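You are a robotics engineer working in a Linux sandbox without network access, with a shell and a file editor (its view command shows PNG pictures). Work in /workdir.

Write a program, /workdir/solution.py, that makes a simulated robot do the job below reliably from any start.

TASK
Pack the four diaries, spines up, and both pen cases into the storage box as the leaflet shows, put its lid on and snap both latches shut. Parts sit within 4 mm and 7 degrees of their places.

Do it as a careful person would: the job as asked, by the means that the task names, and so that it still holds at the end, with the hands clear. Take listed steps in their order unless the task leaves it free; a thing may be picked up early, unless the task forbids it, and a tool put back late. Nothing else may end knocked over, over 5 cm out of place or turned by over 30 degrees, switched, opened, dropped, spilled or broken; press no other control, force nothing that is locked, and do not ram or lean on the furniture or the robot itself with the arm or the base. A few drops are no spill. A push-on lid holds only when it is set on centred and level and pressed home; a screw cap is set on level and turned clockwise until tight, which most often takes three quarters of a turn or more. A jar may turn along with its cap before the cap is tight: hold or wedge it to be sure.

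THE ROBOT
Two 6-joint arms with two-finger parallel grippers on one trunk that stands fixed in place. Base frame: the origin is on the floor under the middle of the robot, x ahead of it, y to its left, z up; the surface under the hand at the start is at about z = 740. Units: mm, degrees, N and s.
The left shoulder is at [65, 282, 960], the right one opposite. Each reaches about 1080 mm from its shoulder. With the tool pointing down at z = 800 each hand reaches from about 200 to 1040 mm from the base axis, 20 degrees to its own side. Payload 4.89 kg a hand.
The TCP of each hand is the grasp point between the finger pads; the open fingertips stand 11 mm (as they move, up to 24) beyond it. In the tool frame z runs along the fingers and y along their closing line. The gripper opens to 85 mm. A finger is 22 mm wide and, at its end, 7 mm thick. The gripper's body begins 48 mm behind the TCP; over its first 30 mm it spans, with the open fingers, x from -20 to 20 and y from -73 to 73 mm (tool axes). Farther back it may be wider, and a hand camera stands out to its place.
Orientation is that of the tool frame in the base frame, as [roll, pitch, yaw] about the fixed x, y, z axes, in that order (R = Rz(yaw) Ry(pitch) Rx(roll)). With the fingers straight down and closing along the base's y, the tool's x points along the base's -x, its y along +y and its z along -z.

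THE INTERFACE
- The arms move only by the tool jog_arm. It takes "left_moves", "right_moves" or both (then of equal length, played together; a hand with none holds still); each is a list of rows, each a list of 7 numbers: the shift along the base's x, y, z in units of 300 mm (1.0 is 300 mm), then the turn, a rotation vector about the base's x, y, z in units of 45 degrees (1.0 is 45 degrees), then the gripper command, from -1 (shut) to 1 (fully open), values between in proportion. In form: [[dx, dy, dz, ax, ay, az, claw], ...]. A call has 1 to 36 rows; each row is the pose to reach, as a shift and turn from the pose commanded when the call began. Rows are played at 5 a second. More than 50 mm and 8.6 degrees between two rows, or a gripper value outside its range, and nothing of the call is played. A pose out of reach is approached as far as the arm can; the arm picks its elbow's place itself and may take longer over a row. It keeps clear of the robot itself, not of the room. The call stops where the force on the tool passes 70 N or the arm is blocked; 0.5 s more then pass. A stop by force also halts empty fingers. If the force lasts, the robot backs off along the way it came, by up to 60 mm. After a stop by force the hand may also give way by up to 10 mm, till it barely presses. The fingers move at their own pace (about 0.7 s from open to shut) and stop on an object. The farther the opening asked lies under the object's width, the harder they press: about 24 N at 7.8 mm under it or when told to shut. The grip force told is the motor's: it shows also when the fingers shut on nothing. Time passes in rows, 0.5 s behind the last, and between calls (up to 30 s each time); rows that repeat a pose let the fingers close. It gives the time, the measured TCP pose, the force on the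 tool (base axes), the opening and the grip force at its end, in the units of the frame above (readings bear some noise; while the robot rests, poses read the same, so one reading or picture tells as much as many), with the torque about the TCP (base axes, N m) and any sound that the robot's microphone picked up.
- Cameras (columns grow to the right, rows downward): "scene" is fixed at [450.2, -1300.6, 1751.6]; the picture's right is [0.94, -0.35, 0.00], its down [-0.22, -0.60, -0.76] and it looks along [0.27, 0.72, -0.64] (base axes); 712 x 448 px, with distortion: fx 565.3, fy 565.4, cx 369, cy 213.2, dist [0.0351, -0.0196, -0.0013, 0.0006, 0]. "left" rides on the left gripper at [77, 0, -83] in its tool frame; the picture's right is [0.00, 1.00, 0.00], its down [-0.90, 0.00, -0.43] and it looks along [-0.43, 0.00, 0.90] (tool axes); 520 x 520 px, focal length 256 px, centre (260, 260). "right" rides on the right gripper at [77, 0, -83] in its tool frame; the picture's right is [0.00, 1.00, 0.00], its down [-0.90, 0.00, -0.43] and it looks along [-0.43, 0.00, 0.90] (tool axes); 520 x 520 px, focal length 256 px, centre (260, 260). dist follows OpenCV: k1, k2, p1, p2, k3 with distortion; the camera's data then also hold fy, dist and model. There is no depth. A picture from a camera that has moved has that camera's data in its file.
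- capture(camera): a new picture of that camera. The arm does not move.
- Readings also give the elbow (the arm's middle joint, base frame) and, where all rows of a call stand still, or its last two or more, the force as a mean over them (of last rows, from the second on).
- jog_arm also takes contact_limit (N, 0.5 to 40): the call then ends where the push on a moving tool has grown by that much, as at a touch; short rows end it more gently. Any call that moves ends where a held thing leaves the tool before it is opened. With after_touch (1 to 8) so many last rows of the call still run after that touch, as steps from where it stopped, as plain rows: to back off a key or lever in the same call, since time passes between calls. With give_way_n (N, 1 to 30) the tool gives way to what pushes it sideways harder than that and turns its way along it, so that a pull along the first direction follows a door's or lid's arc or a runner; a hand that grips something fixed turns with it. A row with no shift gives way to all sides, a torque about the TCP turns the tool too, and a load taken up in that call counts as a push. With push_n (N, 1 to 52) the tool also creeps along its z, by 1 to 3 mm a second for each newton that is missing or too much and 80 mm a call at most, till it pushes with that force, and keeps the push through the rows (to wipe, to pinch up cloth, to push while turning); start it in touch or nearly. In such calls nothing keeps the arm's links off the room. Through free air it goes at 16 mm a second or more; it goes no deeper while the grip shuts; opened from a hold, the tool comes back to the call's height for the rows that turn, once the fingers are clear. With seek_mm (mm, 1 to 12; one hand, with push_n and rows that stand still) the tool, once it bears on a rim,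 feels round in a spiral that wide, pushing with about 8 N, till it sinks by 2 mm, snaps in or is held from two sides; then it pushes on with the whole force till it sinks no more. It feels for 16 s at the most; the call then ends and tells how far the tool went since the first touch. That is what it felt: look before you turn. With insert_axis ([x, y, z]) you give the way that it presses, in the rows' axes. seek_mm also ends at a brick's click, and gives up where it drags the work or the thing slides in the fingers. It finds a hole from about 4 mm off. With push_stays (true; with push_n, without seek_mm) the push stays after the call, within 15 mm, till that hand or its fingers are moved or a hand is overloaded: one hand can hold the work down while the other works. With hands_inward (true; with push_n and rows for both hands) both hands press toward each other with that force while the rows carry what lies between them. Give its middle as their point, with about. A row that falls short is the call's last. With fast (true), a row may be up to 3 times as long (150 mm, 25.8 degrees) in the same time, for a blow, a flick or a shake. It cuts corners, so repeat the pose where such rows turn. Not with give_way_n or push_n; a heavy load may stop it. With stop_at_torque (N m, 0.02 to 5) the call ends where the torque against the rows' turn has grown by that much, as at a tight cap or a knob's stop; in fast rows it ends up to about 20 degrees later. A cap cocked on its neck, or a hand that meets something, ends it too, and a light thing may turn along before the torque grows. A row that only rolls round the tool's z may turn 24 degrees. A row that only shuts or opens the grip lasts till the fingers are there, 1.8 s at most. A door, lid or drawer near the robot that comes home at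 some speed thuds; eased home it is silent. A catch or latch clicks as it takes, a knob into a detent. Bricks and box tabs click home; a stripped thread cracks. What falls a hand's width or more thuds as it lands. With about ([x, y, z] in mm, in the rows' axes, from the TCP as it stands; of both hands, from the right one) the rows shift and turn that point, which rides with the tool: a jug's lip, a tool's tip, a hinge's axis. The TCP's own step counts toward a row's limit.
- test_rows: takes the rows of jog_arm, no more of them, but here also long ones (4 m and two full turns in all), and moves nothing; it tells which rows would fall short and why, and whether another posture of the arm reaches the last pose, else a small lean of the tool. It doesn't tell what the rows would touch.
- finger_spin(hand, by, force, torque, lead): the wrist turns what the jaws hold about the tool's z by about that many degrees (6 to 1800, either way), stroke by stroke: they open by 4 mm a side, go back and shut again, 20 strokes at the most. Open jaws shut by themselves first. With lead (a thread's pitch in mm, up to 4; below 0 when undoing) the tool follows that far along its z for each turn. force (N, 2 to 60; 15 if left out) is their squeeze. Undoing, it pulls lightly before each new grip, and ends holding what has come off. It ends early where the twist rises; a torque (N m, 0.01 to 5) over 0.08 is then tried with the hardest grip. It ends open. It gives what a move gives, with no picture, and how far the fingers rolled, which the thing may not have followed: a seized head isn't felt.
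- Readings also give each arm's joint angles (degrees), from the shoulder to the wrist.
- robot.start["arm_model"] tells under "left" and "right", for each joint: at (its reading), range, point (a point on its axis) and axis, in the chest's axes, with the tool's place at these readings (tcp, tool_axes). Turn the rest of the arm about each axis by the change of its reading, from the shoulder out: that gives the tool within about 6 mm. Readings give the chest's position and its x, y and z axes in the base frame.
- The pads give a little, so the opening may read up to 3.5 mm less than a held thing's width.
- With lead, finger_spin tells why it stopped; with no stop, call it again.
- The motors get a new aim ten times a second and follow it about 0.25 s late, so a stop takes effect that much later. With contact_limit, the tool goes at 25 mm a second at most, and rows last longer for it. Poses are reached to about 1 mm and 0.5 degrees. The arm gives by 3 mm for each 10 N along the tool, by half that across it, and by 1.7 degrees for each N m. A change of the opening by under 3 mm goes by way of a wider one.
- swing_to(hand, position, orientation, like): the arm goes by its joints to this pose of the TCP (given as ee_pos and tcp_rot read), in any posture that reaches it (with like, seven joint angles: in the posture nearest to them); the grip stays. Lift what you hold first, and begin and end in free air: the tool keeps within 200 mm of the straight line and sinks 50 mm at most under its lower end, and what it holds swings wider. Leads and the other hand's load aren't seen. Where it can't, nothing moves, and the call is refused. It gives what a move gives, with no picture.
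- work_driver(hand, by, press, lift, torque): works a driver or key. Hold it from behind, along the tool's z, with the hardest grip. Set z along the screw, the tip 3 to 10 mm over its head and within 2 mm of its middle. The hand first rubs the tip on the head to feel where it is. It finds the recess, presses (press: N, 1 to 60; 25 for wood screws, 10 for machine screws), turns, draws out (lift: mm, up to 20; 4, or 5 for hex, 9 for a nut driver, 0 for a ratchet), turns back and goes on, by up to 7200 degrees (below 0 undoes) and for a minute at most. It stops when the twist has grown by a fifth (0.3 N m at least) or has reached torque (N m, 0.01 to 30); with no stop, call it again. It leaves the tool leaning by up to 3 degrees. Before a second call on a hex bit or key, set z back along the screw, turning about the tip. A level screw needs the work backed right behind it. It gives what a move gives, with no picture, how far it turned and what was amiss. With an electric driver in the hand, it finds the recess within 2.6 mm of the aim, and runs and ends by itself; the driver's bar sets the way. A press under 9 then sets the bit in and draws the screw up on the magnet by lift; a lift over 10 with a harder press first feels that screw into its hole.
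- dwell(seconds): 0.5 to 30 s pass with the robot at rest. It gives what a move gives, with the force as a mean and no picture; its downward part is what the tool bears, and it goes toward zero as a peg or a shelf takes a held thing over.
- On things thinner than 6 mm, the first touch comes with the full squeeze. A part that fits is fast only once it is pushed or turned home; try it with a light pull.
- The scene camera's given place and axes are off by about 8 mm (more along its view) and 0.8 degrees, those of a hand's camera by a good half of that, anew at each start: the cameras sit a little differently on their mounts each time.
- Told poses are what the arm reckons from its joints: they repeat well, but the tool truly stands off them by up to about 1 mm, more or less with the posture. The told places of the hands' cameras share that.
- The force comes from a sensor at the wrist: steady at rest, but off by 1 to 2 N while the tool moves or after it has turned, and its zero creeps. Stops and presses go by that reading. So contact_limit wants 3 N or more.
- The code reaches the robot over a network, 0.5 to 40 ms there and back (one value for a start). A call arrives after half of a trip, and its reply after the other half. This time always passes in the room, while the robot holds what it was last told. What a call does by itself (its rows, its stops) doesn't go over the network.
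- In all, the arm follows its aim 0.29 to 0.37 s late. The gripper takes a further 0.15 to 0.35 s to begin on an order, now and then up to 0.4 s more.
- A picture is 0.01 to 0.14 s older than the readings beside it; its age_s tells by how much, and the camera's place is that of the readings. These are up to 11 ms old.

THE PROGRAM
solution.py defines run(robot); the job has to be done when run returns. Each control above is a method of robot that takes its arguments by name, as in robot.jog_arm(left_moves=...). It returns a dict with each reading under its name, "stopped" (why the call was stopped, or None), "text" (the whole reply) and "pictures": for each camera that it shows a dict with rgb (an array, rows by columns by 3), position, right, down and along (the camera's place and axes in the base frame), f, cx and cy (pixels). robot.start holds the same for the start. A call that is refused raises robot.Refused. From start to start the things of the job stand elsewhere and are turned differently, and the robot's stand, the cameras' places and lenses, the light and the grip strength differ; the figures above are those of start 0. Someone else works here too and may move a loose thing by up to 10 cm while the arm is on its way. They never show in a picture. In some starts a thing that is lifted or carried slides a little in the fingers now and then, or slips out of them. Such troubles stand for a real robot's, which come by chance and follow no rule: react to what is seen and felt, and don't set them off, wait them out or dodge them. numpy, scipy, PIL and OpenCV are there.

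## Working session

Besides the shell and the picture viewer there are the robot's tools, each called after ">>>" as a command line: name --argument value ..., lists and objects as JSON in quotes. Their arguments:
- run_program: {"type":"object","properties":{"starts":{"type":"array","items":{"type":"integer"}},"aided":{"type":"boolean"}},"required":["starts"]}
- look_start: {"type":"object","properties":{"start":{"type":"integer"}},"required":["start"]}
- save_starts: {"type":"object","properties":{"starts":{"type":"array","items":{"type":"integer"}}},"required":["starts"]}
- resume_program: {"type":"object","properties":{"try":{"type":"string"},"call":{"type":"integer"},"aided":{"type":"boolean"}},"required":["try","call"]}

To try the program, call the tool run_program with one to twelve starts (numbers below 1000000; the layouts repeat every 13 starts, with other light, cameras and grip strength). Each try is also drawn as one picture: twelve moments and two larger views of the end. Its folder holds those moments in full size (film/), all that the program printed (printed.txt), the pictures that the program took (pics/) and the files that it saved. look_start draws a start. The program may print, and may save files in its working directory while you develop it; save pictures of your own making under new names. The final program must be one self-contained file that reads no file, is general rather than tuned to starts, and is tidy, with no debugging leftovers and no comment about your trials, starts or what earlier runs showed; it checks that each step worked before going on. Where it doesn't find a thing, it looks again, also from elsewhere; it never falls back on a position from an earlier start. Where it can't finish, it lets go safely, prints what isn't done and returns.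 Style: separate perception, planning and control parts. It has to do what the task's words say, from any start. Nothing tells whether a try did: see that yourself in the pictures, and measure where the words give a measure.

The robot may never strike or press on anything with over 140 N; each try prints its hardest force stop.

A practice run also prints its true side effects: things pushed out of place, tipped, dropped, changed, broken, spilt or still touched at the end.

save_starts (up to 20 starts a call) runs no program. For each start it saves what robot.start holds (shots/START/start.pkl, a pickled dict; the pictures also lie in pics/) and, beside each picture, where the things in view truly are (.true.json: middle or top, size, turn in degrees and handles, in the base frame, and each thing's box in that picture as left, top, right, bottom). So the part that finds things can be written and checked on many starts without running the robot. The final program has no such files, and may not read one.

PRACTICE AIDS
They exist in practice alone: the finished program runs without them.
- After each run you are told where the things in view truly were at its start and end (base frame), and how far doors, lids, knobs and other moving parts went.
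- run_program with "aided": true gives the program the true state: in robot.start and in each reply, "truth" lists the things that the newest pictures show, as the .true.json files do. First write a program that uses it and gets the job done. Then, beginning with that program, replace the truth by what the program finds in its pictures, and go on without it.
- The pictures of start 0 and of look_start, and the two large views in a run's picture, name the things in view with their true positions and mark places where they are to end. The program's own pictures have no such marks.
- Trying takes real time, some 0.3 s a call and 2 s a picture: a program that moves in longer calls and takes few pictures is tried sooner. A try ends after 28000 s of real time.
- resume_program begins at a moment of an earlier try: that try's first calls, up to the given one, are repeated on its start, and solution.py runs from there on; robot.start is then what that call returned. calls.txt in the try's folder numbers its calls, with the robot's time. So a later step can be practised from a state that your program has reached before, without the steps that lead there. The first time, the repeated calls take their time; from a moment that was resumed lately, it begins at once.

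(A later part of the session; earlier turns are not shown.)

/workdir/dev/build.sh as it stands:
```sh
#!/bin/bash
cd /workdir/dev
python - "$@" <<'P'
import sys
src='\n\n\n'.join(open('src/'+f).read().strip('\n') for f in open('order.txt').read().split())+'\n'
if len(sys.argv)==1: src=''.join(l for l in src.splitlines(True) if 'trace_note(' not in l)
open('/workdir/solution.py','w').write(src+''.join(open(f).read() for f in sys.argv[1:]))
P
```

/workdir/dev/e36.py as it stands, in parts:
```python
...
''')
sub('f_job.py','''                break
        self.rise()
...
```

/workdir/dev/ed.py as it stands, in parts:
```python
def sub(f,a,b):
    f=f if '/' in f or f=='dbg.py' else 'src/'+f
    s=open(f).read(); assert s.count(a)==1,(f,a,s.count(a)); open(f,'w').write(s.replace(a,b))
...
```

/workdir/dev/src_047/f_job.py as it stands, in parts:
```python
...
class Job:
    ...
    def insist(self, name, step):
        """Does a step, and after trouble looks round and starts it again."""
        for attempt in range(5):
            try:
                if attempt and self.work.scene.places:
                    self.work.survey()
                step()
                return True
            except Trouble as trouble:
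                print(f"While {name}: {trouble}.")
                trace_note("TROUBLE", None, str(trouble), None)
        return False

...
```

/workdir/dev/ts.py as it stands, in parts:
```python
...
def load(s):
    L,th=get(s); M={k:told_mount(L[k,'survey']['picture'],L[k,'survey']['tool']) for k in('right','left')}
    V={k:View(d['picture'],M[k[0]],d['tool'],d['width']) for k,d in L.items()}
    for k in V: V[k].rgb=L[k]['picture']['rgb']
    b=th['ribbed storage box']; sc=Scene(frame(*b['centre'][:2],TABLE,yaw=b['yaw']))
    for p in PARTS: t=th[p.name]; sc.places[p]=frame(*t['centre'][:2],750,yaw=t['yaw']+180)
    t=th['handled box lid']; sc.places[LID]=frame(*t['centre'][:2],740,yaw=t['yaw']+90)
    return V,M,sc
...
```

```bash
cd /workdir/dev; cat > ends.py <<'P'
import sys,numpy as np
for l in sys.stdin:
    v=np.array(l.split(),float); s=int(v[0]); v=v[1:].reshape(-1,3); b=v[0]; a=np.radians(b[2]); u=np.array([np.cos(a),np.sin(a)])
    d=np.linalg.norm(v[1:,:2]-b[:2]-np.outer([-110,-62,-14,34,77,115,0],u),axis=1)
    y=np.r_[(v[1:7,2]-b[2])%360-180,(v[7,2]-b[2]+90)%180-90]
    print(s,'max mm %.1f'%d.max(),'max deg',abs(y).max())
P
python ends.py <<'E'
4003 816 -241 -142 904 -173 38 864 -203 37 827 -233 37 789 -262 38 755 -289 37 725 -313 38 816 -241 38
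4004 860 -69 -29 762 -15 151 805 -39 152 847 -62 151 889 -85 151 927 -106 151 962 -124 151 860 -69 -29
4005 835 -157 85 824 -268 -95 829 -220 -96 834 -170 -95 838 -123 -95 842 -81 -95 845 -42 -95 835 -157 85
4006 773 -189 -90 771 -78 90 773 -126 90 773 -176 90 773 -223 91 774 -266 91 775 -305 90 773 -189 -90
4007 812 -333 88 808 -444 -92 810 -395 -92 812 -347 -92 813 -300 -92 814 -257 -92 815 -217 -92 812 -333 -92
4008 792 -244 -96 802 -133 84 798 -182 84 793 -230 84 788 -278 84 784 -319 84 781 -359 84 792 -244 -96
4009 803 -201 -103 828 -93 77 817 -140 78 807 -187 77 796 -236 77 786 -277 77 777 -315 77 803 -201 77
4010 826 -145 100 846 -254 -80 836 -205 -80 828 -158 -80 820 -112 -80 813 -69 -80 805 -30 -80 826 -145 100
4011 887 -156 102 910 -264 -78 900 -217 -78 889 -170 -78 880 -124 -78 871 -80 -78 863 -42 -78 887 -155 -78
4012 840 -190 154 938 -237 -26 895 -219 -26 852 -195 -26 810 -175 -26 770 -157 -27 735 -139 -26 839 -190 154
4013 837 -191 -68 795 -88 112 814 -133 112 832 -179 112 850 -224 112 866 -263 112 880 -298 112 838 -190 -67
4014 796 -247 94 802 -358 -86 800 -309 -87 797 -260 -87 794 -214 -87 792 -171 -87 789 -131 -86 796 -247 -86
E
cd ../runs/047_start4008; python - <<'P'
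import json,glob
print([(f[5:-5],[round(x) for x in json.load(open(f))['position']]) for f in sorted(glob.glob('pics/*.json'))[30:75] if json.load(open(f))['position'][2]<1120])
P
```

```text
4003 max mm 1.3 max deg 1.0
4004 max mm 1.9 max deg 1.0
4005 max mm 2.0 max deg 1.0
4006 max mm 2.2 max deg 1.0
4007 max mm 1.5 max deg 0.0
4008 max mm 2.2 max deg 0.0
4009 max mm 2.0 max deg 1.0
4010 max mm 2.0 max deg 0.0
4011 max mm 1.5 max deg 0.0
4012 max mm 2.0 max deg 1.0
4013 max mm 1.5 max deg 1.0
4014 max mm 2.1 max deg 1.0
[('153_right', [717, -224, 1015]), ('160_right', [716, -223, 1040]), ('166_left', [883, 166, 1038]), ('177_left', [794, 158, 1009]), ('184_left', [793, 154, 1041]), ('189_right', [808, -1, 1040]), ('201_right', [713, -272, 1008]), ('207_right', [712, -270, 1034]), ('210_right', [709, -7, 1041]), ('247_right', [710, -8, 1041]), ('281_right', [710, -9, 1041]), ('314_right', [711, -10, 1041]), ('325_right', [706, -335, 1009]), ('331_right', [706, -336, 1045]), ('334_right', [854, -19, 1013]), ('342_right', [840, -26, 1101]), ('346_right', [685, -312, 1115]), ('348_right', [685, -312, 994]), ('354_right', [684, -312, 1018]), ('362_right', [792, -653, 1025]), ('368_right', [793, -654, 1049])]
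```

View /workdir/runs/047_start4008/film.png

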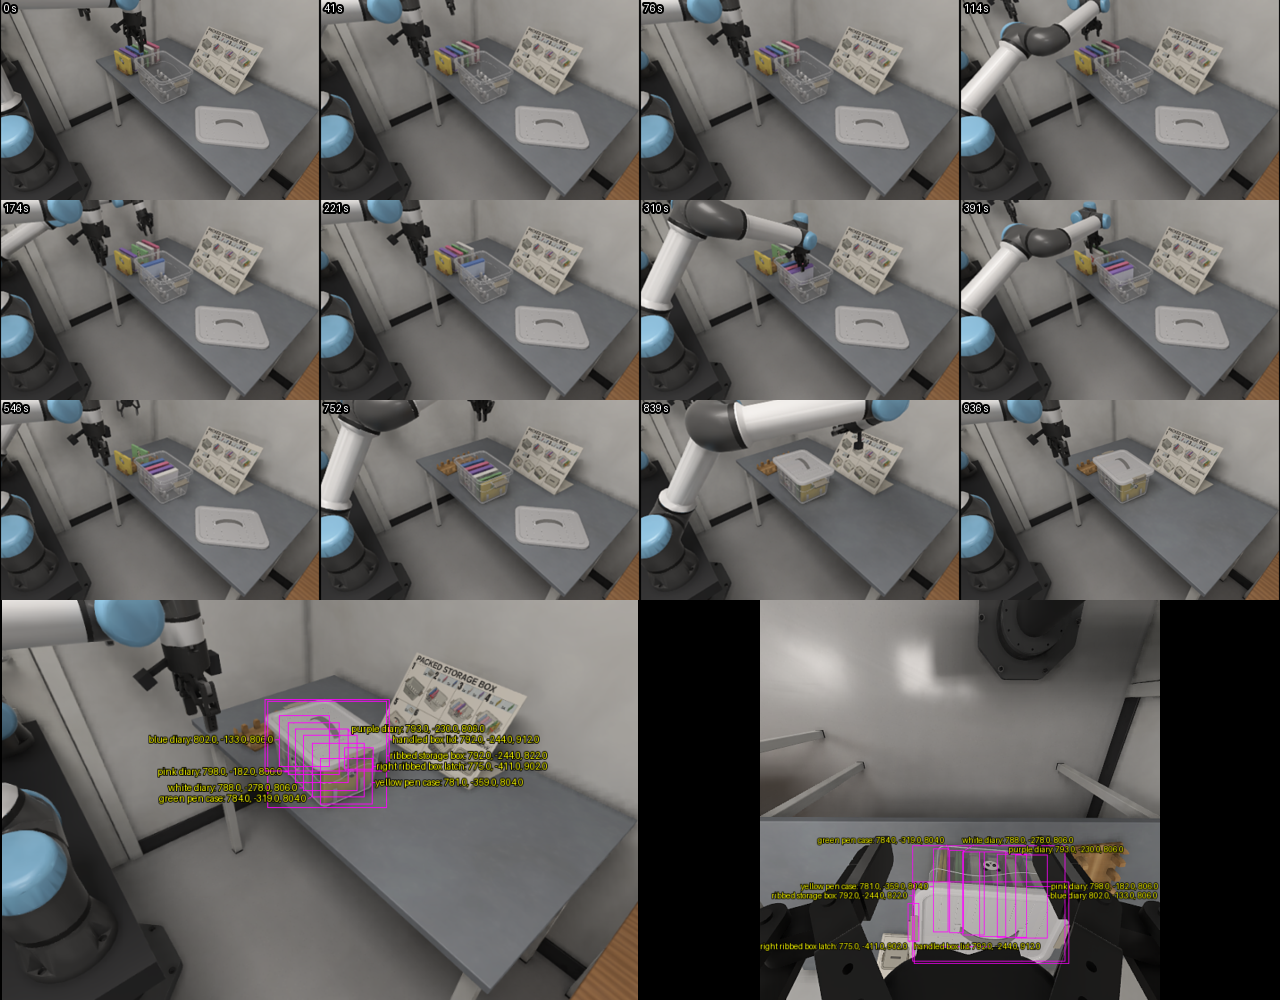

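```bash
cd /workdir/runs/047_start4008; python - <<'P'
L=[l.split() for l in open('calls.txt')]
t=[float(l[1]) for l in L]; out=''
for i in range(1,len(L)):
    if 415<t[i]<700: out+= f"\n[{L[i][0]}]" if L[i][3]=='capture' else f" {t[i]-t[i-1]:.1f}"
print('\n'.join(l for l in out.splitlines() if len(l.split())>5))
P
```

```text
[173] 1.2 4.9 1.4 2.5 2.9 3.6 1.5 1.7
[182] 3.7 1.6 3.9 1.5 1.8
[207] 1.8 5.0 1.3 3.4 2.3 3.6 1.5 1.9
[238] 1.8 5.0 1.3 5.0 3.6 1.5 1.9
[279] 1.7 3.1 2.5 1.3 3.5
```

```bash
cd /workdir/dev; python - <<'P'
from ed import *
sub('f_job.py','for attempt in range(5):','for attempt in range(8):')
P
./build.sh; python lint.py; diff final_047.py ../solution.py; cp ../solution.py final_048.py
```

```text
1749c1749
<         for attempt in range(5):
---
>         for attempt in range(8):
```

>>> run_program --starts '[5003,5004,5005,5006,5007,5008,5009]'

```text
start 5003: the program ran to its end; ended at 586 s after 253 calls; force stops 0; side effects: none; picture: runs/048_start5003/film.png
truly, at the start (base frame, mm): ribbed storage box middle [836.0, -167.0, 822.0], turned -81.0 degrees; blue diary middle [770.0, 191.0, 812.0], turned 166.0 degrees; pink diary middle [914.0, 154.0, 812.0], turned 166.0 degrees; purple diary middle [719.0, 204.0, 812.0], turned 166.0 degrees; white diary middle [863.0, 167.0, 812.0], turned 166.0 degrees; green pen case middle [817.0, 179.0, 810.0], turned 166.0 degrees; yellow pen case middle [672.0, 216.0, 810.0], turned 166.0 degrees; handled box lid middle [951.0, -592.0, 760.0], turned -178.0 degrees; left ribbed box latch middle [807.0, 16.0, 876.0], turned to 120.0 degrees (shut 0.0, open 120.0); right ribbed box latch middle [865.0, -349.0, 876.0], turned to 120.0 degrees (shut 0.0, open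 120.0); book rack middle [796.0, 184.0, 762.0], turned -14.0 degrees
truly, at the end (base frame, mm): ribbed storage box middle [835.0, -164.0, 822.0], turned -81.0 degrees; blue diary middle [818.0, -55.0, 806.0], turned 99.0 degrees; pink diary middle [825.0, -104.0, 806.0], turned 99.0 degrees; purple diary middle [834.0, -150.0, 806.0], turned 99.0 degrees; white diary middle [841.0, -198.0, 806.0], turned 99.0 degrees; green pen case middle [847.0, -241.0, 804.0], turned 99.0 degrees; yellow pen case middle [853.0, -279.0, 804.0], turned 99.0 degrees; handled box lid middle [836.0, -164.0, 912.0], turned -81.0 degrees
truly, parts that move: left ribbed box latch turns from 0 (shut) to 120 (open) degrees: 120 at the start, -0 to 120 on the way, -0 at the end; right ribbed box latch turns from 0 (shut) to 120 (open) degrees: 120 at the start, -0 to 120 on the way, -0 at the end
The box is packed and latched.

start 5004: the program ran to its end; ended at 792 s after 317 calls; force stops 0; side effects: none; picture: runs/048_start5004/film.png
truly, at the start (base frame, mm): ribbed storage box middle [852.0, -243.0, 822.0], turned -168.0 degrees; blue diary middle [757.0, 112.0, 812.0], turned -176.0 degrees; pink diary middle [906.0, 123.0, 812.0], turned -176.0 degrees; purple diary middle [704.0, 108.0, 812.0], turned -176.0 degrees; white diary middle [853.0, 119.0, 812.0], turned -176.0 degrees; green pen case middle [805.0, 115.0, 810.0], turned -176.0 degrees; yellow pen case middle [656.0, 104.0, 810.0], turned -176.0 degrees; handled box lid middle [802.0, -606.0, 760.0], turned 177.0 degrees; right ribbed box latch middle [671.0, -280.0, 876.0], turned to 120.0 degrees (shut 0.0, open 120.0); book rack middle [783.0, 114.0, 762.0], turned 4.0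 degrees
truly, at the end (base frame, mm): ribbed storage box middle [814.0, -240.0, 822.0], turned -142.0 degrees; blue diary middle [902.0, -171.0, 806.0], turned 38.0 degrees; pink diary middle [862.0, -201.0, 806.0], turned 39.0 degrees; purple diary middle [825.0, -231.0, 806.0], turned 39.0 degrees; white diary middle [788.0, -262.0, 806.0], turned 38.0 degrees; green pen case middle [753.0, -287.0, 804.0], turned 38.0 degrees; yellow pen case middle [723.0, -312.0, 804.0], turned 38.0 degrees; handled box lid middle [815.0, -240.0, 912.0], turned 39.0 degrees; right ribbed box latch middle [683.0, -345.0, 902.0], turned to -0.0 degrees (shut 0.0, open 120.0)
truly, parts that move: right ribbed box latch turns from 0 (shut) to 120 (open) degrees: 120 at the start, -0 to 120 on the way, -0 at the end; left ribbed box latch turns from 0 (shut) to 120 (open) degrees: 120 at the start, -0 to 120 on the way, -0 at the end
While packing the pink diary: the pink diary is not in the fingers.
The box is packed and latched.

start 5005: the program ran to its end; ended at 804 s after 323 calls; force stops 0; side effects: none; picture: runs/048_start5005/film.png
truly, at the start (base frame, mm): ribbed storage box middle [856.0, -67.0, 822.0], turned -8.0 degrees; blue diary middle [781.0, 215.0, 812.0], turned -168.0 degrees; pink diary middle [927.0, 245.0, 812.0], turned -168.0 degrees; purple diary middle [729.0, 205.0, 812.0], turned -168.0 degrees; white diary middle [875.0, 235.0, 812.0], turned -168.0 degrees; green pen case middle [828.0, 225.0, 810.0], turned -168.0 degrees; yellow pen case middle [682.0, 195.0, 810.0], turned -168.0 degrees; handled box lid middle [903.0, -564.0, 760.0], turned -108.0 degrees; left ribbed box latch middle [672.0, -41.0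, 876.0], turned to 120.0 degrees (shut 0.0, open 120.0); book rack middle [807.0, 221.0, 762.0], turned 12.0 degrees
truly, at the end (base frame, mm): ribbed storage box middle [860.0, -69.0, 822.0], turned -29.0 degrees; blue diary middle [762.0, -15.0, 806.0], turned 151.0 degrees; pink diary middle [805.0, -40.0, 806.0], turned 151.0 degrees; purple diary middle [846.0, -62.0, 806.0], turned 151.0 degrees; white diary middle [889.0, -85.0, 806.0], turned 151.0 degrees; green pen case middle [926.0, -106.0, 804.0], turned 152.0 degrees; yellow pen case middle [961.0, -125.0, 804.0], turned 151.0 degrees; handled box lid middle [860.0, -68.0, 912.0], turned -29.0 degrees
truly, parts that move: left ribbed box latch turns from 0 (shut) to 120 (open) degrees: 120 at the start, -0 to 120 on the way, -0 at the end; right ribbed box latch turns from 0 (shut) to 120 (open) degrees: 120 at the start, -0 to 120 on the way, -0 at the end
The box is packed and latched.

start 5006: the program ran to its end; ended at 715 s after 288 calls; force stops 0; side effects: none; picture: runs/048_start5006/film.png
truly, at the start (base frame, mm): ribbed storage box middle [835.0, -160.0, 822.0], turned 85.0 degrees; blue diary middle [827.0, 165.0, 812.0], turned -179.0 degrees; pink diary middle [976.0, 169.0, 812.0], turned -179.0 degrees; purple diary middle [774.0, 164.0, 812.0], turned -179.0 degrees; white diary middle [923.0, 168.0, 812.0], turned -179.0 degrees; green pen case middle [875.0, 166.0, 810.0], turned -179.0 degrees; yellow pen case middle [726.0, 162.0, 810.0], turned -179.0 degrees; handled box lid middle [832.0, -590.0, 760.0], turned -68.0 degrees; left ribbed box latch middle [817.0, -344.0, 876.0], turned to 120.0 degrees (shut 0.0, open 120.0); right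 ribbed box latch middle [852.0, 25.0, 876.0], turned to 120.0 degrees (shut 0.0, open 120.0)
truly, at the end (base frame, mm): ribbed storage box middle [835.0, -158.0, 822.0], turned 85.0 degrees; blue diary middle [824.0, -268.0, 806.0], turned -95.0 degrees; pink diary middle [829.0, -220.0, 806.0], turned -96.0 degrees; purple diary middle [834.0, -173.0, 806.0], turned -95.0 degrees; white diary middle [836.0, -124.0, 806.0], turned -96.0 degrees; green pen case middle [842.0, -82.0, 804.0], turned -96.0 degrees; yellow pen case middle [845.0, -43.0, 804.0], turned -95.0 degrees; handled box lid middle [835.0, -158.0, 912.0], turned 84.0 degrees; left ribbed box latch middle [819.0, -326.0, 902.0], turned to -0.0 degrees (shut 0.0, open 120.0)
truly, parts that move: left ribbed box latch turns from 0 (shut) to 120 (open) degrees: 120 at the start, -0 to 120 on the way, -0 at the end; right ribbed box latch turns from 0 (shut) to 120 (open) degrees: 120 at the start, -0 to 120 on the way, -0 at the end
The box is packed and latched.

start 5007: the program ran to its end; ended at 634 s after 279 calls; force stops 0; side effects: none; picture: runs/048_start5007/film.png
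truly, at the start (base frame, mm): ribbed storage box middle [773.0, -190.0, 822.0], turned -90.0 degrees; blue diary middle [773.0, 102.0, 812.0], turned 173.0 degrees; pink diary middle [921.0, 84.0, 812.0], turned 173.0 degrees; purple diary middle [721.0, 108.0, 812.0], turned 173.0 degrees; white diary middle [869.0, 91.0, 812.0], turned 173.0 degrees; green pen case middle [821.0, 96.0, 810.0], turned 173.0 degrees; yellow pen case middle [673.0, 114.0, 810.0], turned 173.0 degrees; handled box lid middle [909.0, -576.0, 760.0], turned -155.0 degrees; right ribbed box latch middle [775.0, -375.0, 876.0], turned to 120.0 degrees (shut 0.0, open 120.0); left ribbed box latch middle [772.0, -5.0, 876.0], turned to 120.0 degrees (shut 0.0, open 120.0)
truly, at the end (base frame, mm): ribbed storage box middle [773.0, -188.0, 822.0], turned -90.0 degrees; blue diary middle [772.0, -76.0, 806.0], turned 90.0 degrees; pink diary middle [772.0, -124.0, 806.0], turned 90.0 degrees; purple diary middle [773.0, -174.0, 806.0], turned 90.0 degrees; white diary middle [773.0, -222.0, 806.0], turned 90.0 degrees; green pen case middle [774.0, -264.0, 804.0], turned 90.0 degrees; yellow pen case middle [774.0, -303.0, 804.0], turned 90.0 degrees; handled box lid middle [773.0, -188.0, 912.0], turned -90.0 degrees; right ribbed box latch middle [774.0, -356.0, 902.0], turned to -0.0 degrees (shut 0.0, open 120.0)
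truly, parts that move: right ribbed box latch turns from 0 (shut) to 120 (open) degrees: 120 at the start, -0 to 120 on the way, -0 at the end; left ribbed box latch turns from 0 (shut) to 120 (open) degrees: 120 at the start, -0 to 120 on the way, -0 at the end
The box is packed and latched.

start 5008: the program ran to its end; ended at 797 s after 329 calls; force stops 0; side effects: none; picture: runs/048_start5008/film.png
truly, at the start (base frame, mm): ribbed storage box middle [811.0, -331.0, 822.0], turned 88.0 degrees; blue diary middle [783.0, 1.0, 812.0], turned -174.0 degrees; pink diary middle [931.0, 16.0, 812.0], turned -174.0 degrees; purple diary middle [730.0, -4.0, 812.0], turned -174.0 degrees; white diary middle [878.0, 11.0, 812.0], turned -174.0 degrees; green pen case middle [831.0, 6.0, 810.0], turned -174.0 degrees; yellow pen case middle [682.0, -9.0, 810.0], turned -174.0 degrees; handled box lid middle [797.0, -698.0, 760.0], turned 93.0 degrees; left ribbed box latch middle [805.0, -516.0, 876.0], turned to 120.0 degrees (shut 0.0, open 120.0); right ribbed box latch middle [817.0, -146.0, 876.0], turned to 120.0 degrees (shut 0.0, open 120.0)
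truly, at the end (base frame, mm): ribbed storage box middle [812.0, -331.0, 822.0], turned 88.0 degrees; blue diary middle [807.0, -442.0, 806.0], turned -92.0 degrees; pink diary middle [809.0, -393.0, 806.0], turned -92.0 degrees; purple diary middle [811.0, -346.0, 806.0], turned -92.0 degrees; white diary middle [813.0, -299.0, 806.0], turned -92.0 degrees; green pen case middle [815.0, -256.0, 804.0], turned -92.0 degrees; yellow pen case middle [816.0, -216.0, 804.0], turned -92.0 degrees; handled box lid middle [812.0, -332.0, 912.0], turned -92.0 degrees
truly, parts that move: left ribbed box latch turns from 0 (shut) to 120 (open) degrees: 120 at the start, -0 to 120 on the way, -0 at the end; right ribbed box latch turns from 0 (shut) to 120 (open) degrees: 120 at the start, -0 to 120 on the way, -0 at the end
While packing the purple diary: the purple diary is not in the fingers.
While packing the purple diary: the purple diary is not in the fingers.
The box is packed and latched.

start 5009: the program ran to its end; ended at 691 s after 289 calls; force stops 0; side effects: none; picture: runs/048_start5009/film.png
truly, at the start (base frame, mm): ribbed storage box middle [791.0, -246.0, 822.0], turned -95.0 degrees; blue diary middle [802.0, 78.0, 812.0], turned -174.0 degrees; pink diary middle [950.0, 93.0, 812.0], turned -174.0 degrees; purple diary middle [749.0, 73.0, 812.0], turned -174.0 degrees; white diary middle [897.0, 88.0, 812.0], turned -174.0 degrees; green pen case middle [850.0, 83.0, 810.0], turned -174.0 degrees; yellow pen case middle [701.0, 68.0, 810.0], turned -174.0 degrees; handled box lid middle [845.0, -709.0, 760.0], turned -46.0 degrees; right ribbed box latch middle [773.0, -430.0, 876.0], turned to 120.0 degrees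 (shut 0.0, open 120.0); left ribbed box latch middle [809.0, -62.0, 876.0], turned to 120.0 degrees (shut 0.0, open 120.0)
truly, at the end (base frame, mm): ribbed storage box middle [791.0, -248.0, 822.0], turned -96.0 degrees; blue diary middle [801.0, -138.0, 806.0], turned 84.0 degrees; pink diary middle [795.0, -187.0, 806.0], turned 85.0 degrees; purple diary middle [793.0, -234.0, 806.0], turned 84.0 degrees; white diary middle [788.0, -283.0, 806.0], turned 84.0 degrees; green pen case middle [783.0, -325.0, 804.0], turned 84.0 degrees; yellow pen case middle [779.0, -363.0, 804.0], turned 84.0 degrees; handled box lid middle [791.0, -249.0, 912.0], turned -96.0 degrees; right ribbed box latch middle [774.0, -416.0, 901.0], turned to -0.0 degrees (shut 0.0, open 120.0)
truly, parts that move: right ribbed box latch turns from 0 (shut) to 120 (open) degrees: 120 at the start, -0 to 120 on the way, -0 at the end; left ribbed box latch turns from 0 (shut) to 120 (open) degrees: 120 at the start, -0 to 120 on the way, -0 at the end
The box is packed and latched.
```

>>> run_program --starts '[5010,5011,5012,5013,5014,5015]'

```text
start 5010: the program ran to its end; ended at 660 s after 268 calls; force stops 0; side effects: none; picture: runs/049_start5010/film.png
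truly, at the start (base frame, mm): ribbed storage box middle [803.0, -203.0, 822.0], turned -103.0 degrees; blue diary middle [761.0, 142.0, 812.0], turned 177.0 degrees; pink diary middle [909.0, 134.0, 812.0], turned 177.0 degrees; purple diary middle [708.0, 145.0, 812.0], turned 177.0 degrees; white diary middle [856.0, 137.0, 812.0], turned 177.0 degrees; green pen case middle [808.0, 139.0, 810.0], turned 177.0 degrees; yellow pen case middle [660.0, 147.0, 810.0], turned 177.0 degrees; handled box lid middle [901.0, -664.0, 760.0], turned 158.0 degrees; right ribbed box latch middle [762.0, -384.0, 876.0], turned to 120.0 degrees (shut 0.0, open 120.0); left ribbed box latch middle [843.0, -22.0, 876.0], turned to 120.0 degrees (shut 0.0, open 120.0)
truly, at the end (base frame, mm): ribbed storage box middle [803.0, -202.0, 822.0], turned -103.0 degrees; blue diary middle [827.0, -94.0, 806.0], turned 77.0 degrees; pink diary middle [816.0, -140.0, 806.0], turned 77.0 degrees; purple diary middle [806.0, -188.0, 806.0], turned 77.0 degrees; white diary middle [795.0, -236.0, 806.0], turned 77.0 degrees; green pen case middle [787.0, -277.0, 804.0], turned 77.0 degrees; yellow pen case middle [778.0, -315.0, 804.0], turned 77.0 degrees; handled box lid middle [803.0, -202.0, 912.0], turned 77.0 degrees; right ribbed box latch middle [766.0, -366.0, 902.0], turned to -0.0 degrees (shut 0.0, open 120.0)
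truly, parts that move: right ribbed box latch turns from 0 (shut) to 120 (open) degrees: 120 at the start, -0 to 120 on the way, -0 at the end; left ribbed box latch turns from 0 (shut) to 120 (open) degrees: 120 at the start, -0 to 120 on the way, -0 at the end
The box is packed and latched.

start 5011: the program ran to its end; ended at 862 s after 361 calls; force stops 0; side effects: none; picture: runs/049_start5011/film.png
truly, at the start (base frame, mm): ribbed storage box middle [826.0, -146.0, 822.0], turned 100.0 degrees; blue diary middle [822.0, 200.0, 812.0], turned 171.0 degrees; pink diary middle [970.0, 177.0, 812.0], turned 171.0 degrees; purple diary middle [770.0, 208.0, 812.0], turned 171.0 degrees; white diary middle [917.0, 185.0, 812.0], turned 171.0 degrees; green pen case middle [870.0, 192.0, 810.0], turned 171.0 degrees; yellow pen case middle [723.0, 215.0, 810.0], turned 171.0 degrees; handled box lid middle [829.0, -572.0, 760.0], turned -176.0 degrees; right ribbed box latch middle [795.0, 37.0, 876.0], turned to 120.0 degrees (shut 0.0, open 120.0); book rack middle [849.0, 196.0, 762.0], turned -9.0 degrees
truly, at the end (base frame, mm): ribbed storage box middle [826.0, -144.0, 822.0], turned 100.0 degrees; blue diary middle [846.0, -254.0, 806.0], turned -80.0 degrees; pink diary middle [836.0, -205.0, 806.0], turned -81.0 degrees; purple diary middle [828.0, -159.0, 806.0], turned -80.0 degrees; white diary middle [820.0, -111.0, 806.0], turned -80.0 degrees; green pen case middle [813.0, -69.0, 804.0], turned -81.0 degrees; yellow pen case middle [806.0, -30.0, 804.0], turned -80.0 degrees; handled box lid middle [826.0, -145.0, 912.0], turned 100.0 degrees
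truly, parts that move: right ribbed box latch turns from 0 (shut) to 120 (open) degrees: 120 at the start, -0 to 120 on the way, -0 at the end; left ribbed box latch turns from 0 (shut) to 120 (open) degrees: 120 at the start, -0 to 120 on the way, -0 at the end
While packing the pink diary: the pink diary is not in the fingers.
While packing the white diary: the white diary is not in the fingers.
The box is packed and latched.

start 5012: the program ran to its end; ended at 701 s after 279 calls; force stops 0; side effects: none; picture: runs/049_start5012/film.png
truly, at the start (base frame, mm): ribbed storage box middle [887.0, -154.0, 822.0], turned 102.0 degrees; blue diary middle [782.0, 178.0, 812.0], turned -162.0 degrees; pink diary middle [924.0, 223.0, 812.0], turned -162.0 degrees; purple diary middle [731.0, 162.0, 812.0], turned -162.0 degrees; white diary middle [873.0, 207.0, 812.0], turned -162.0 degrees; green pen case middle [827.0, 193.0, 810.0], turned -162.0 degrees; yellow pen case middle [685.0, 147.0, 810.0], turned -162.0 degrees; handled box lid middle [917.0, -558.0, 760.0], turned 177.0 degrees; right ribbed box latch middle [848.0, 27.0, 876.0], turned to 120.0 degrees (shut 0.0, open 120.0); book rack middle [807.0, 186.0, 762.0], turned 18.0 degrees
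truly, at the end (base frame, mm): ribbed storage box middle [887.0, -153.0, 822.0], turned 102.0 degrees; blue diary middle [909.0, -262.0, 806.0], turned -78.0 degrees; pink diary middle [900.0, -213.0, 806.0], turned -78.0 degrees; purple diary middle [889.0, -167.0, 806.0], turned -78.0 degrees; white diary middle [881.0, -121.0, 806.0], turned -78.0 degrees; green pen case middle [870.0, -79.0, 804.0], turned -78.0 degrees; yellow pen case middle [862.0, -40.0, 804.0], turned -78.0 degrees; handled box lid middle [887.0, -153.0, 912.0], turned -78.0 degrees
truly, parts that move: right ribbed box latch turns from 0 (shut) to 120 (open) degrees: 120 at the start, -0 to 120 on the way, -0 at the end; left ribbed box latch turns from 0 (shut) to 120 (open) degrees: 120 at the start, -0 to 120 on the way, -0 at the end
The box is packed and latched.

start 5013: the program ran to its end; ended at 871 s after 337 calls; force stops 0; side effects: none; picture: runs/049_start5013/film.png
truly, at the start (base frame, mm): ribbed storage box middle [834.0, -187.0, 822.0], turned 168.0 degrees; blue diary middle [782.0, 246.0, 812.0], turned 157.0 degrees; pink diary middle [920.0, 189.0, 812.0], turned 157.0 degrees; purple diary middle [733.0, 267.0, 812.0], turned 157.0 degrees; white diary middle [871.0, 209.0, 812.0], turned 157.0 degrees; green pen case middle [827.0, 228.0, 810.0], turned 157.0 degrees; yellow pen case middle [689.0, 285.0, 810.0], turned 157.0 degrees; handled box lid middle [936.0, -560.0, 760.0], turned -3.0 degrees; right ribbed box latch middle [653.0, -148.0, 876.0], turned to 120.0 degrees (shut 0.0, open 120.0); book rack middle [807.0, 236.0, 762.0], turned -23.0 degrees
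truly, at the end (base frame, mm): ribbed storage box middle [841.0, -190.0, 822.0], turned 154.0 degrees; blue diary middle [940.0, -240.0, 806.0], turned -26.0 degrees; pink diary middle [895.0, -216.0, 806.0], turned -26.0 degrees; purple diary middle [853.0, -195.0, 806.0], turned -27.0 degrees; white diary middle [812.0, -174.0, 806.0], turned -26.0 degrees; green pen case middle [772.0, -156.0, 804.0], turned -26.0 degrees; yellow pen case middle [736.0, -139.0, 804.0], turned -26.0 degrees; handled box lid middle [840.0, -190.0, 912.0], turned 154.0 degrees; right ribbed box latch middle [690.0, -116.0, 901.0], turned to -0.0 degrees (shut 0.0, open 120.0)
truly, parts that move: right ribbed box latch turns from 0 (shut) to 120 (open) degrees: 120 at the start, -0 to 120 on the way, -0 at the end; left ribbed box latch turns from 0 (shut) to 120 (open) degrees: 120 at the start, -0 to 120 on the way, -0 at the end
While putting the lid on: the lid is not in the fingers.
The box is packed and latched.

start 5014: the program ran to its end; ended at 696 s after 293 calls; force stops 0; side effects: none; picture: runs/049_start5014/film.png
truly, at the start (base frame, mm): ribbed storage box middle [838.0, -192.0, 822.0], turned -68.0 degrees; blue diary middle [785.0, 89.0, 812.0], turned -164.0 degrees; pink diary middle [928.0, 129.0, 812.0], turned -164.0 degrees; purple diary middle [734.0, 75.0, 812.0], turned -164.0 degrees; white diary middle [877.0, 115.0, 812.0], turned -164.0 degrees; green pen case middle [831.0, 102.0, 810.0], turned -164.0 degrees; yellow pen case middle [688.0, 62.0, 810.0], turned -164.0 degrees; handled box lid middle [833.0, -629.0, 760.0], turned -120.0 degrees; left ribbed box latch middle [768.0, -21.0, 877.0], turned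 to 118.5 degrees (shut 0.0, open 120.0); book rack middle [810.0, 96.0, 762.0], turned 16.0 degrees
truly, at the end (base frame, mm): ribbed storage box middle [838.0, -192.0, 822.0], turned -67.0 degrees; blue diary middle [796.0, -89.0, 806.0], turned 113.0 degrees; pink diary middle [815.0, -135.0, 806.0], turned 113.0 degrees; purple diary middle [832.0, -179.0, 806.0], turned 113.0 degrees; white diary middle [852.0, -223.0, 806.0], turned 113.0 degrees; green pen case middle [868.0, -264.0, 804.0], turned 113.0 degrees; yellow pen case middle [882.0, -299.0, 804.0], turned 113.0 degrees; handled box lid middle [838.0, -193.0, 912.0], turned -67.0 degrees
truly, parts that move: left ribbed box latch turns from 0 (shut) to 120 (open) degrees: 118.5 at the start, -0 to 118.5 on the way, -0 at the end; right ribbed box latch turns from 0 (shut) to 120 (open) degrees: 120 at the start, -0 to 120 on the way, -0 at the end
The box is packed and latched.

start 5015: the program ran to its end; ended at 575 s after 241 calls; force stops 0; side effects: none; picture: runs/049_start5015/film.png
truly, at the start (base frame, mm): ribbed storage box middle [796.0, -246.0, 822.0], turned 93.0 degrees; blue diary middle [788.0, 94.0, 812.0], turned 161.0 degrees; pink diary middle [929.0, 44.0, 812.0], turned 161.0 degrees; purple diary middle [738.0, 111.0, 812.0], turned 161.0 degrees; white diary middle [879.0, 62.0, 812.0], turned 161.0 degrees; green pen case middle [834.0, 78.0, 810.0], turned 161.0 degrees; yellow pen case middle [693.0, 127.0, 810.0], turned 161.0 degrees; handled box lid middle [866.0, -625.0, 760.0], turned 6.0 degrees; right ribbed box latch middle [785.0, -61.0, 876.0], turned to 120.0 degrees (shut 0.0, open 120.0)
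truly, at the end (base frame, mm): ribbed storage box middle [796.0, -244.0, 822.0], turned 93.0 degrees; blue diary middle [802.0, -355.0, 806.0], turned -87.0 degrees; pink diary middle [800.0, -307.0, 806.0], turned -86.0 degrees; purple diary middle [796.0, -259.0, 806.0], turned -87.0 degrees; white diary middle [794.0, -210.0, 806.0], turned -87.0 degrees; green pen case middle [792.0, -168.0, 804.0], turned -86.0 degrees; yellow pen case middle [789.0, -129.0, 804.0], turned -87.0 degrees; handled box lid middle [796.0, -244.0, 912.0], turned -87.0 degrees; left ribbed box latch middle [806.0, -413.0, 902.0], turned to -0.0 degrees (shut 0.0, open 120.0)
truly, parts that move: right ribbed box latch turns from 0 (shut) to 120 (open) degrees: 120 at the start, -0 to 120 on the way, -0 at the end; left ribbed box latch turns from 0 (shut) to 120 (open) degrees: 120 at the start, -0 to 120 on the way, -0 at the end
The box is packed and latched.
```

```bash
cd /workdir/dev; python ends.py <<'E'
5003 835 -164 -81 818 -55 99 825 -104 99 834 -150 99 841 -198 99 847 -241 99 853 -279 99 836 -164 -81
5004 814 -240 -142 902 -171 38 862 -201 39 825 -231 39 788 -262 38 753 -287 38 723 -312 38 815 -240 39
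5005 860 -69 -29 762 -15 151 805 -40 151 846 -62 151 889 -85 151 926 -106 152 961 -125 151 860 -68 -29
5006 835 -158 85 824 -268 -95 829 -220 -96 834 -173 -95 836 -124 -96 842 -82 -96 845 -43 -95 835 -158 84
5007 773 -188 -90 772 -76 90 772 -124 90 773 -174 90 773 -222 90 774 -264 90 774 -303 90 773 -188 -90
5008 812 -331 88 807 -442 -92 809 -393 -92 811 -346 -92 813 -299 -92 815 -256 -92 816 -216 -92 812 -332 -92
5009 791 -248 -96 801 -138 84 795 -187 85 793 -234 84 788 -283 84 783 -325 84 779 -363 84 791 -249 -96
5010 803 -202 -103 827 -94 77 816 -140 77 806 -188 77 795 -236 77 787 -277 77 778 -315 77 803 -202 77
5011 826 -144 100 846 -254 -80 836 -205 -81 828 -159 -80 820 -111 -80 813 -69 -81 806 -30 -80 826 -145 100
5012 887 -153 102 909 -262 -78 900 -213 -78 889 -167 -78 881 -121 -78 870 -79 -78 862 -40 -78 887 -153 -78
5013 841 -190 154 940 -240 -26 895 -216 -26 853 -195 -27 812 -174 -26 772 -156 -26 736 -139 -26 840 -190 154
5014 838 -192 -67 796 -89 113 815 -135 113 832 -179 113 852 -223 113 868 -264 113 882 -299 113 838 -193 -67
5015 796 -244 93 802 -355 -87 800 -307 -86 796 -259 -87 794 -210 -87 792 -168 -86 789 -129 -87 796 -244 -87
E
cmp final_048.py ../solution.py && cmp ../runs/049_start5015/solution.py ../solution.py && echo same; grep -n "^import\|^from\|truth\|trace_note\|open(\|print(" ../solution.py
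```

```text
5003 max mm 1.4 max deg 0.0
5004 max mm 1.8 max deg 1.0
5005 max mm 1.9 max deg 1.0
5006 max mm 2.0 max deg 1.0
5007 max mm 2.2 max deg 0.0
5008 max mm 2.0 max deg 0.0
5009 max mm 2.6 max deg 1.0
5010 max mm 1.8 max deg 0.0
5011 max mm 1.9 max deg 1.0
5012 max mm 1.7 max deg 0.0
5013 max mm 2.1 max deg 1.0
5014 max mm 2.0 max deg 0.0
5015 max mm 1.3 max deg 1.0
same
7:import functools
8:import itertools
9:import math
10:from collections import Counter
11:from dataclasses import dataclass, field, replace
13:import cv2
14:import numpy as np
15:from scipy.ndimage import gaussian_filter1d, map_coordinates
16:from scipy.spatial.transform import Rotation, Slerp
1756:                print(f"While {name}: {trouble}.")
1769:                print(f"While withdrawing: {trouble}.")
1858:    print(f"Not done: {', '.join(undone)}." if undone else "The box is packed and latched.")
```

View /workdir/runs/049_start5011/film.png

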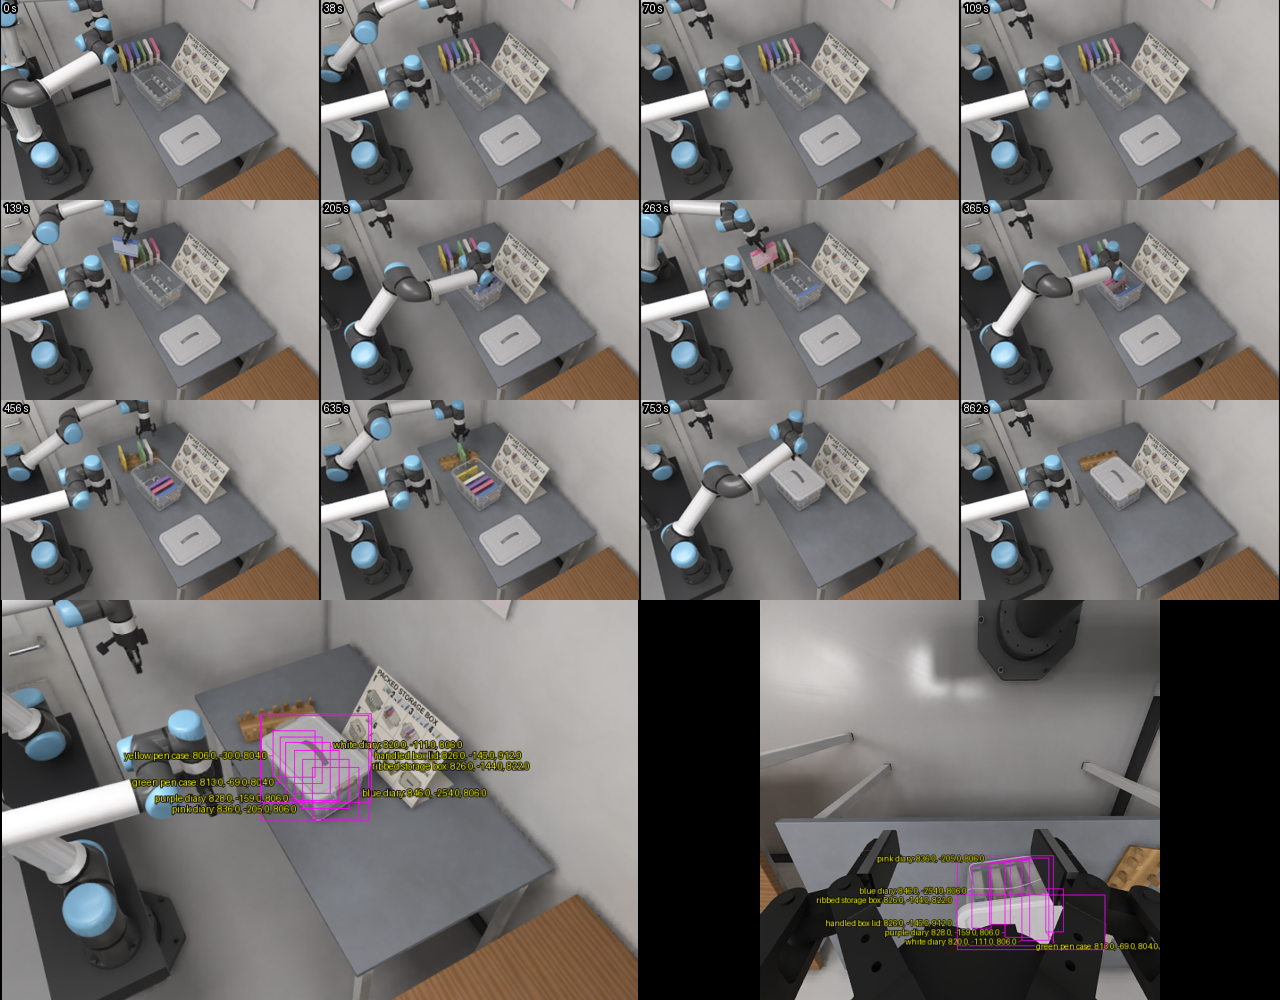

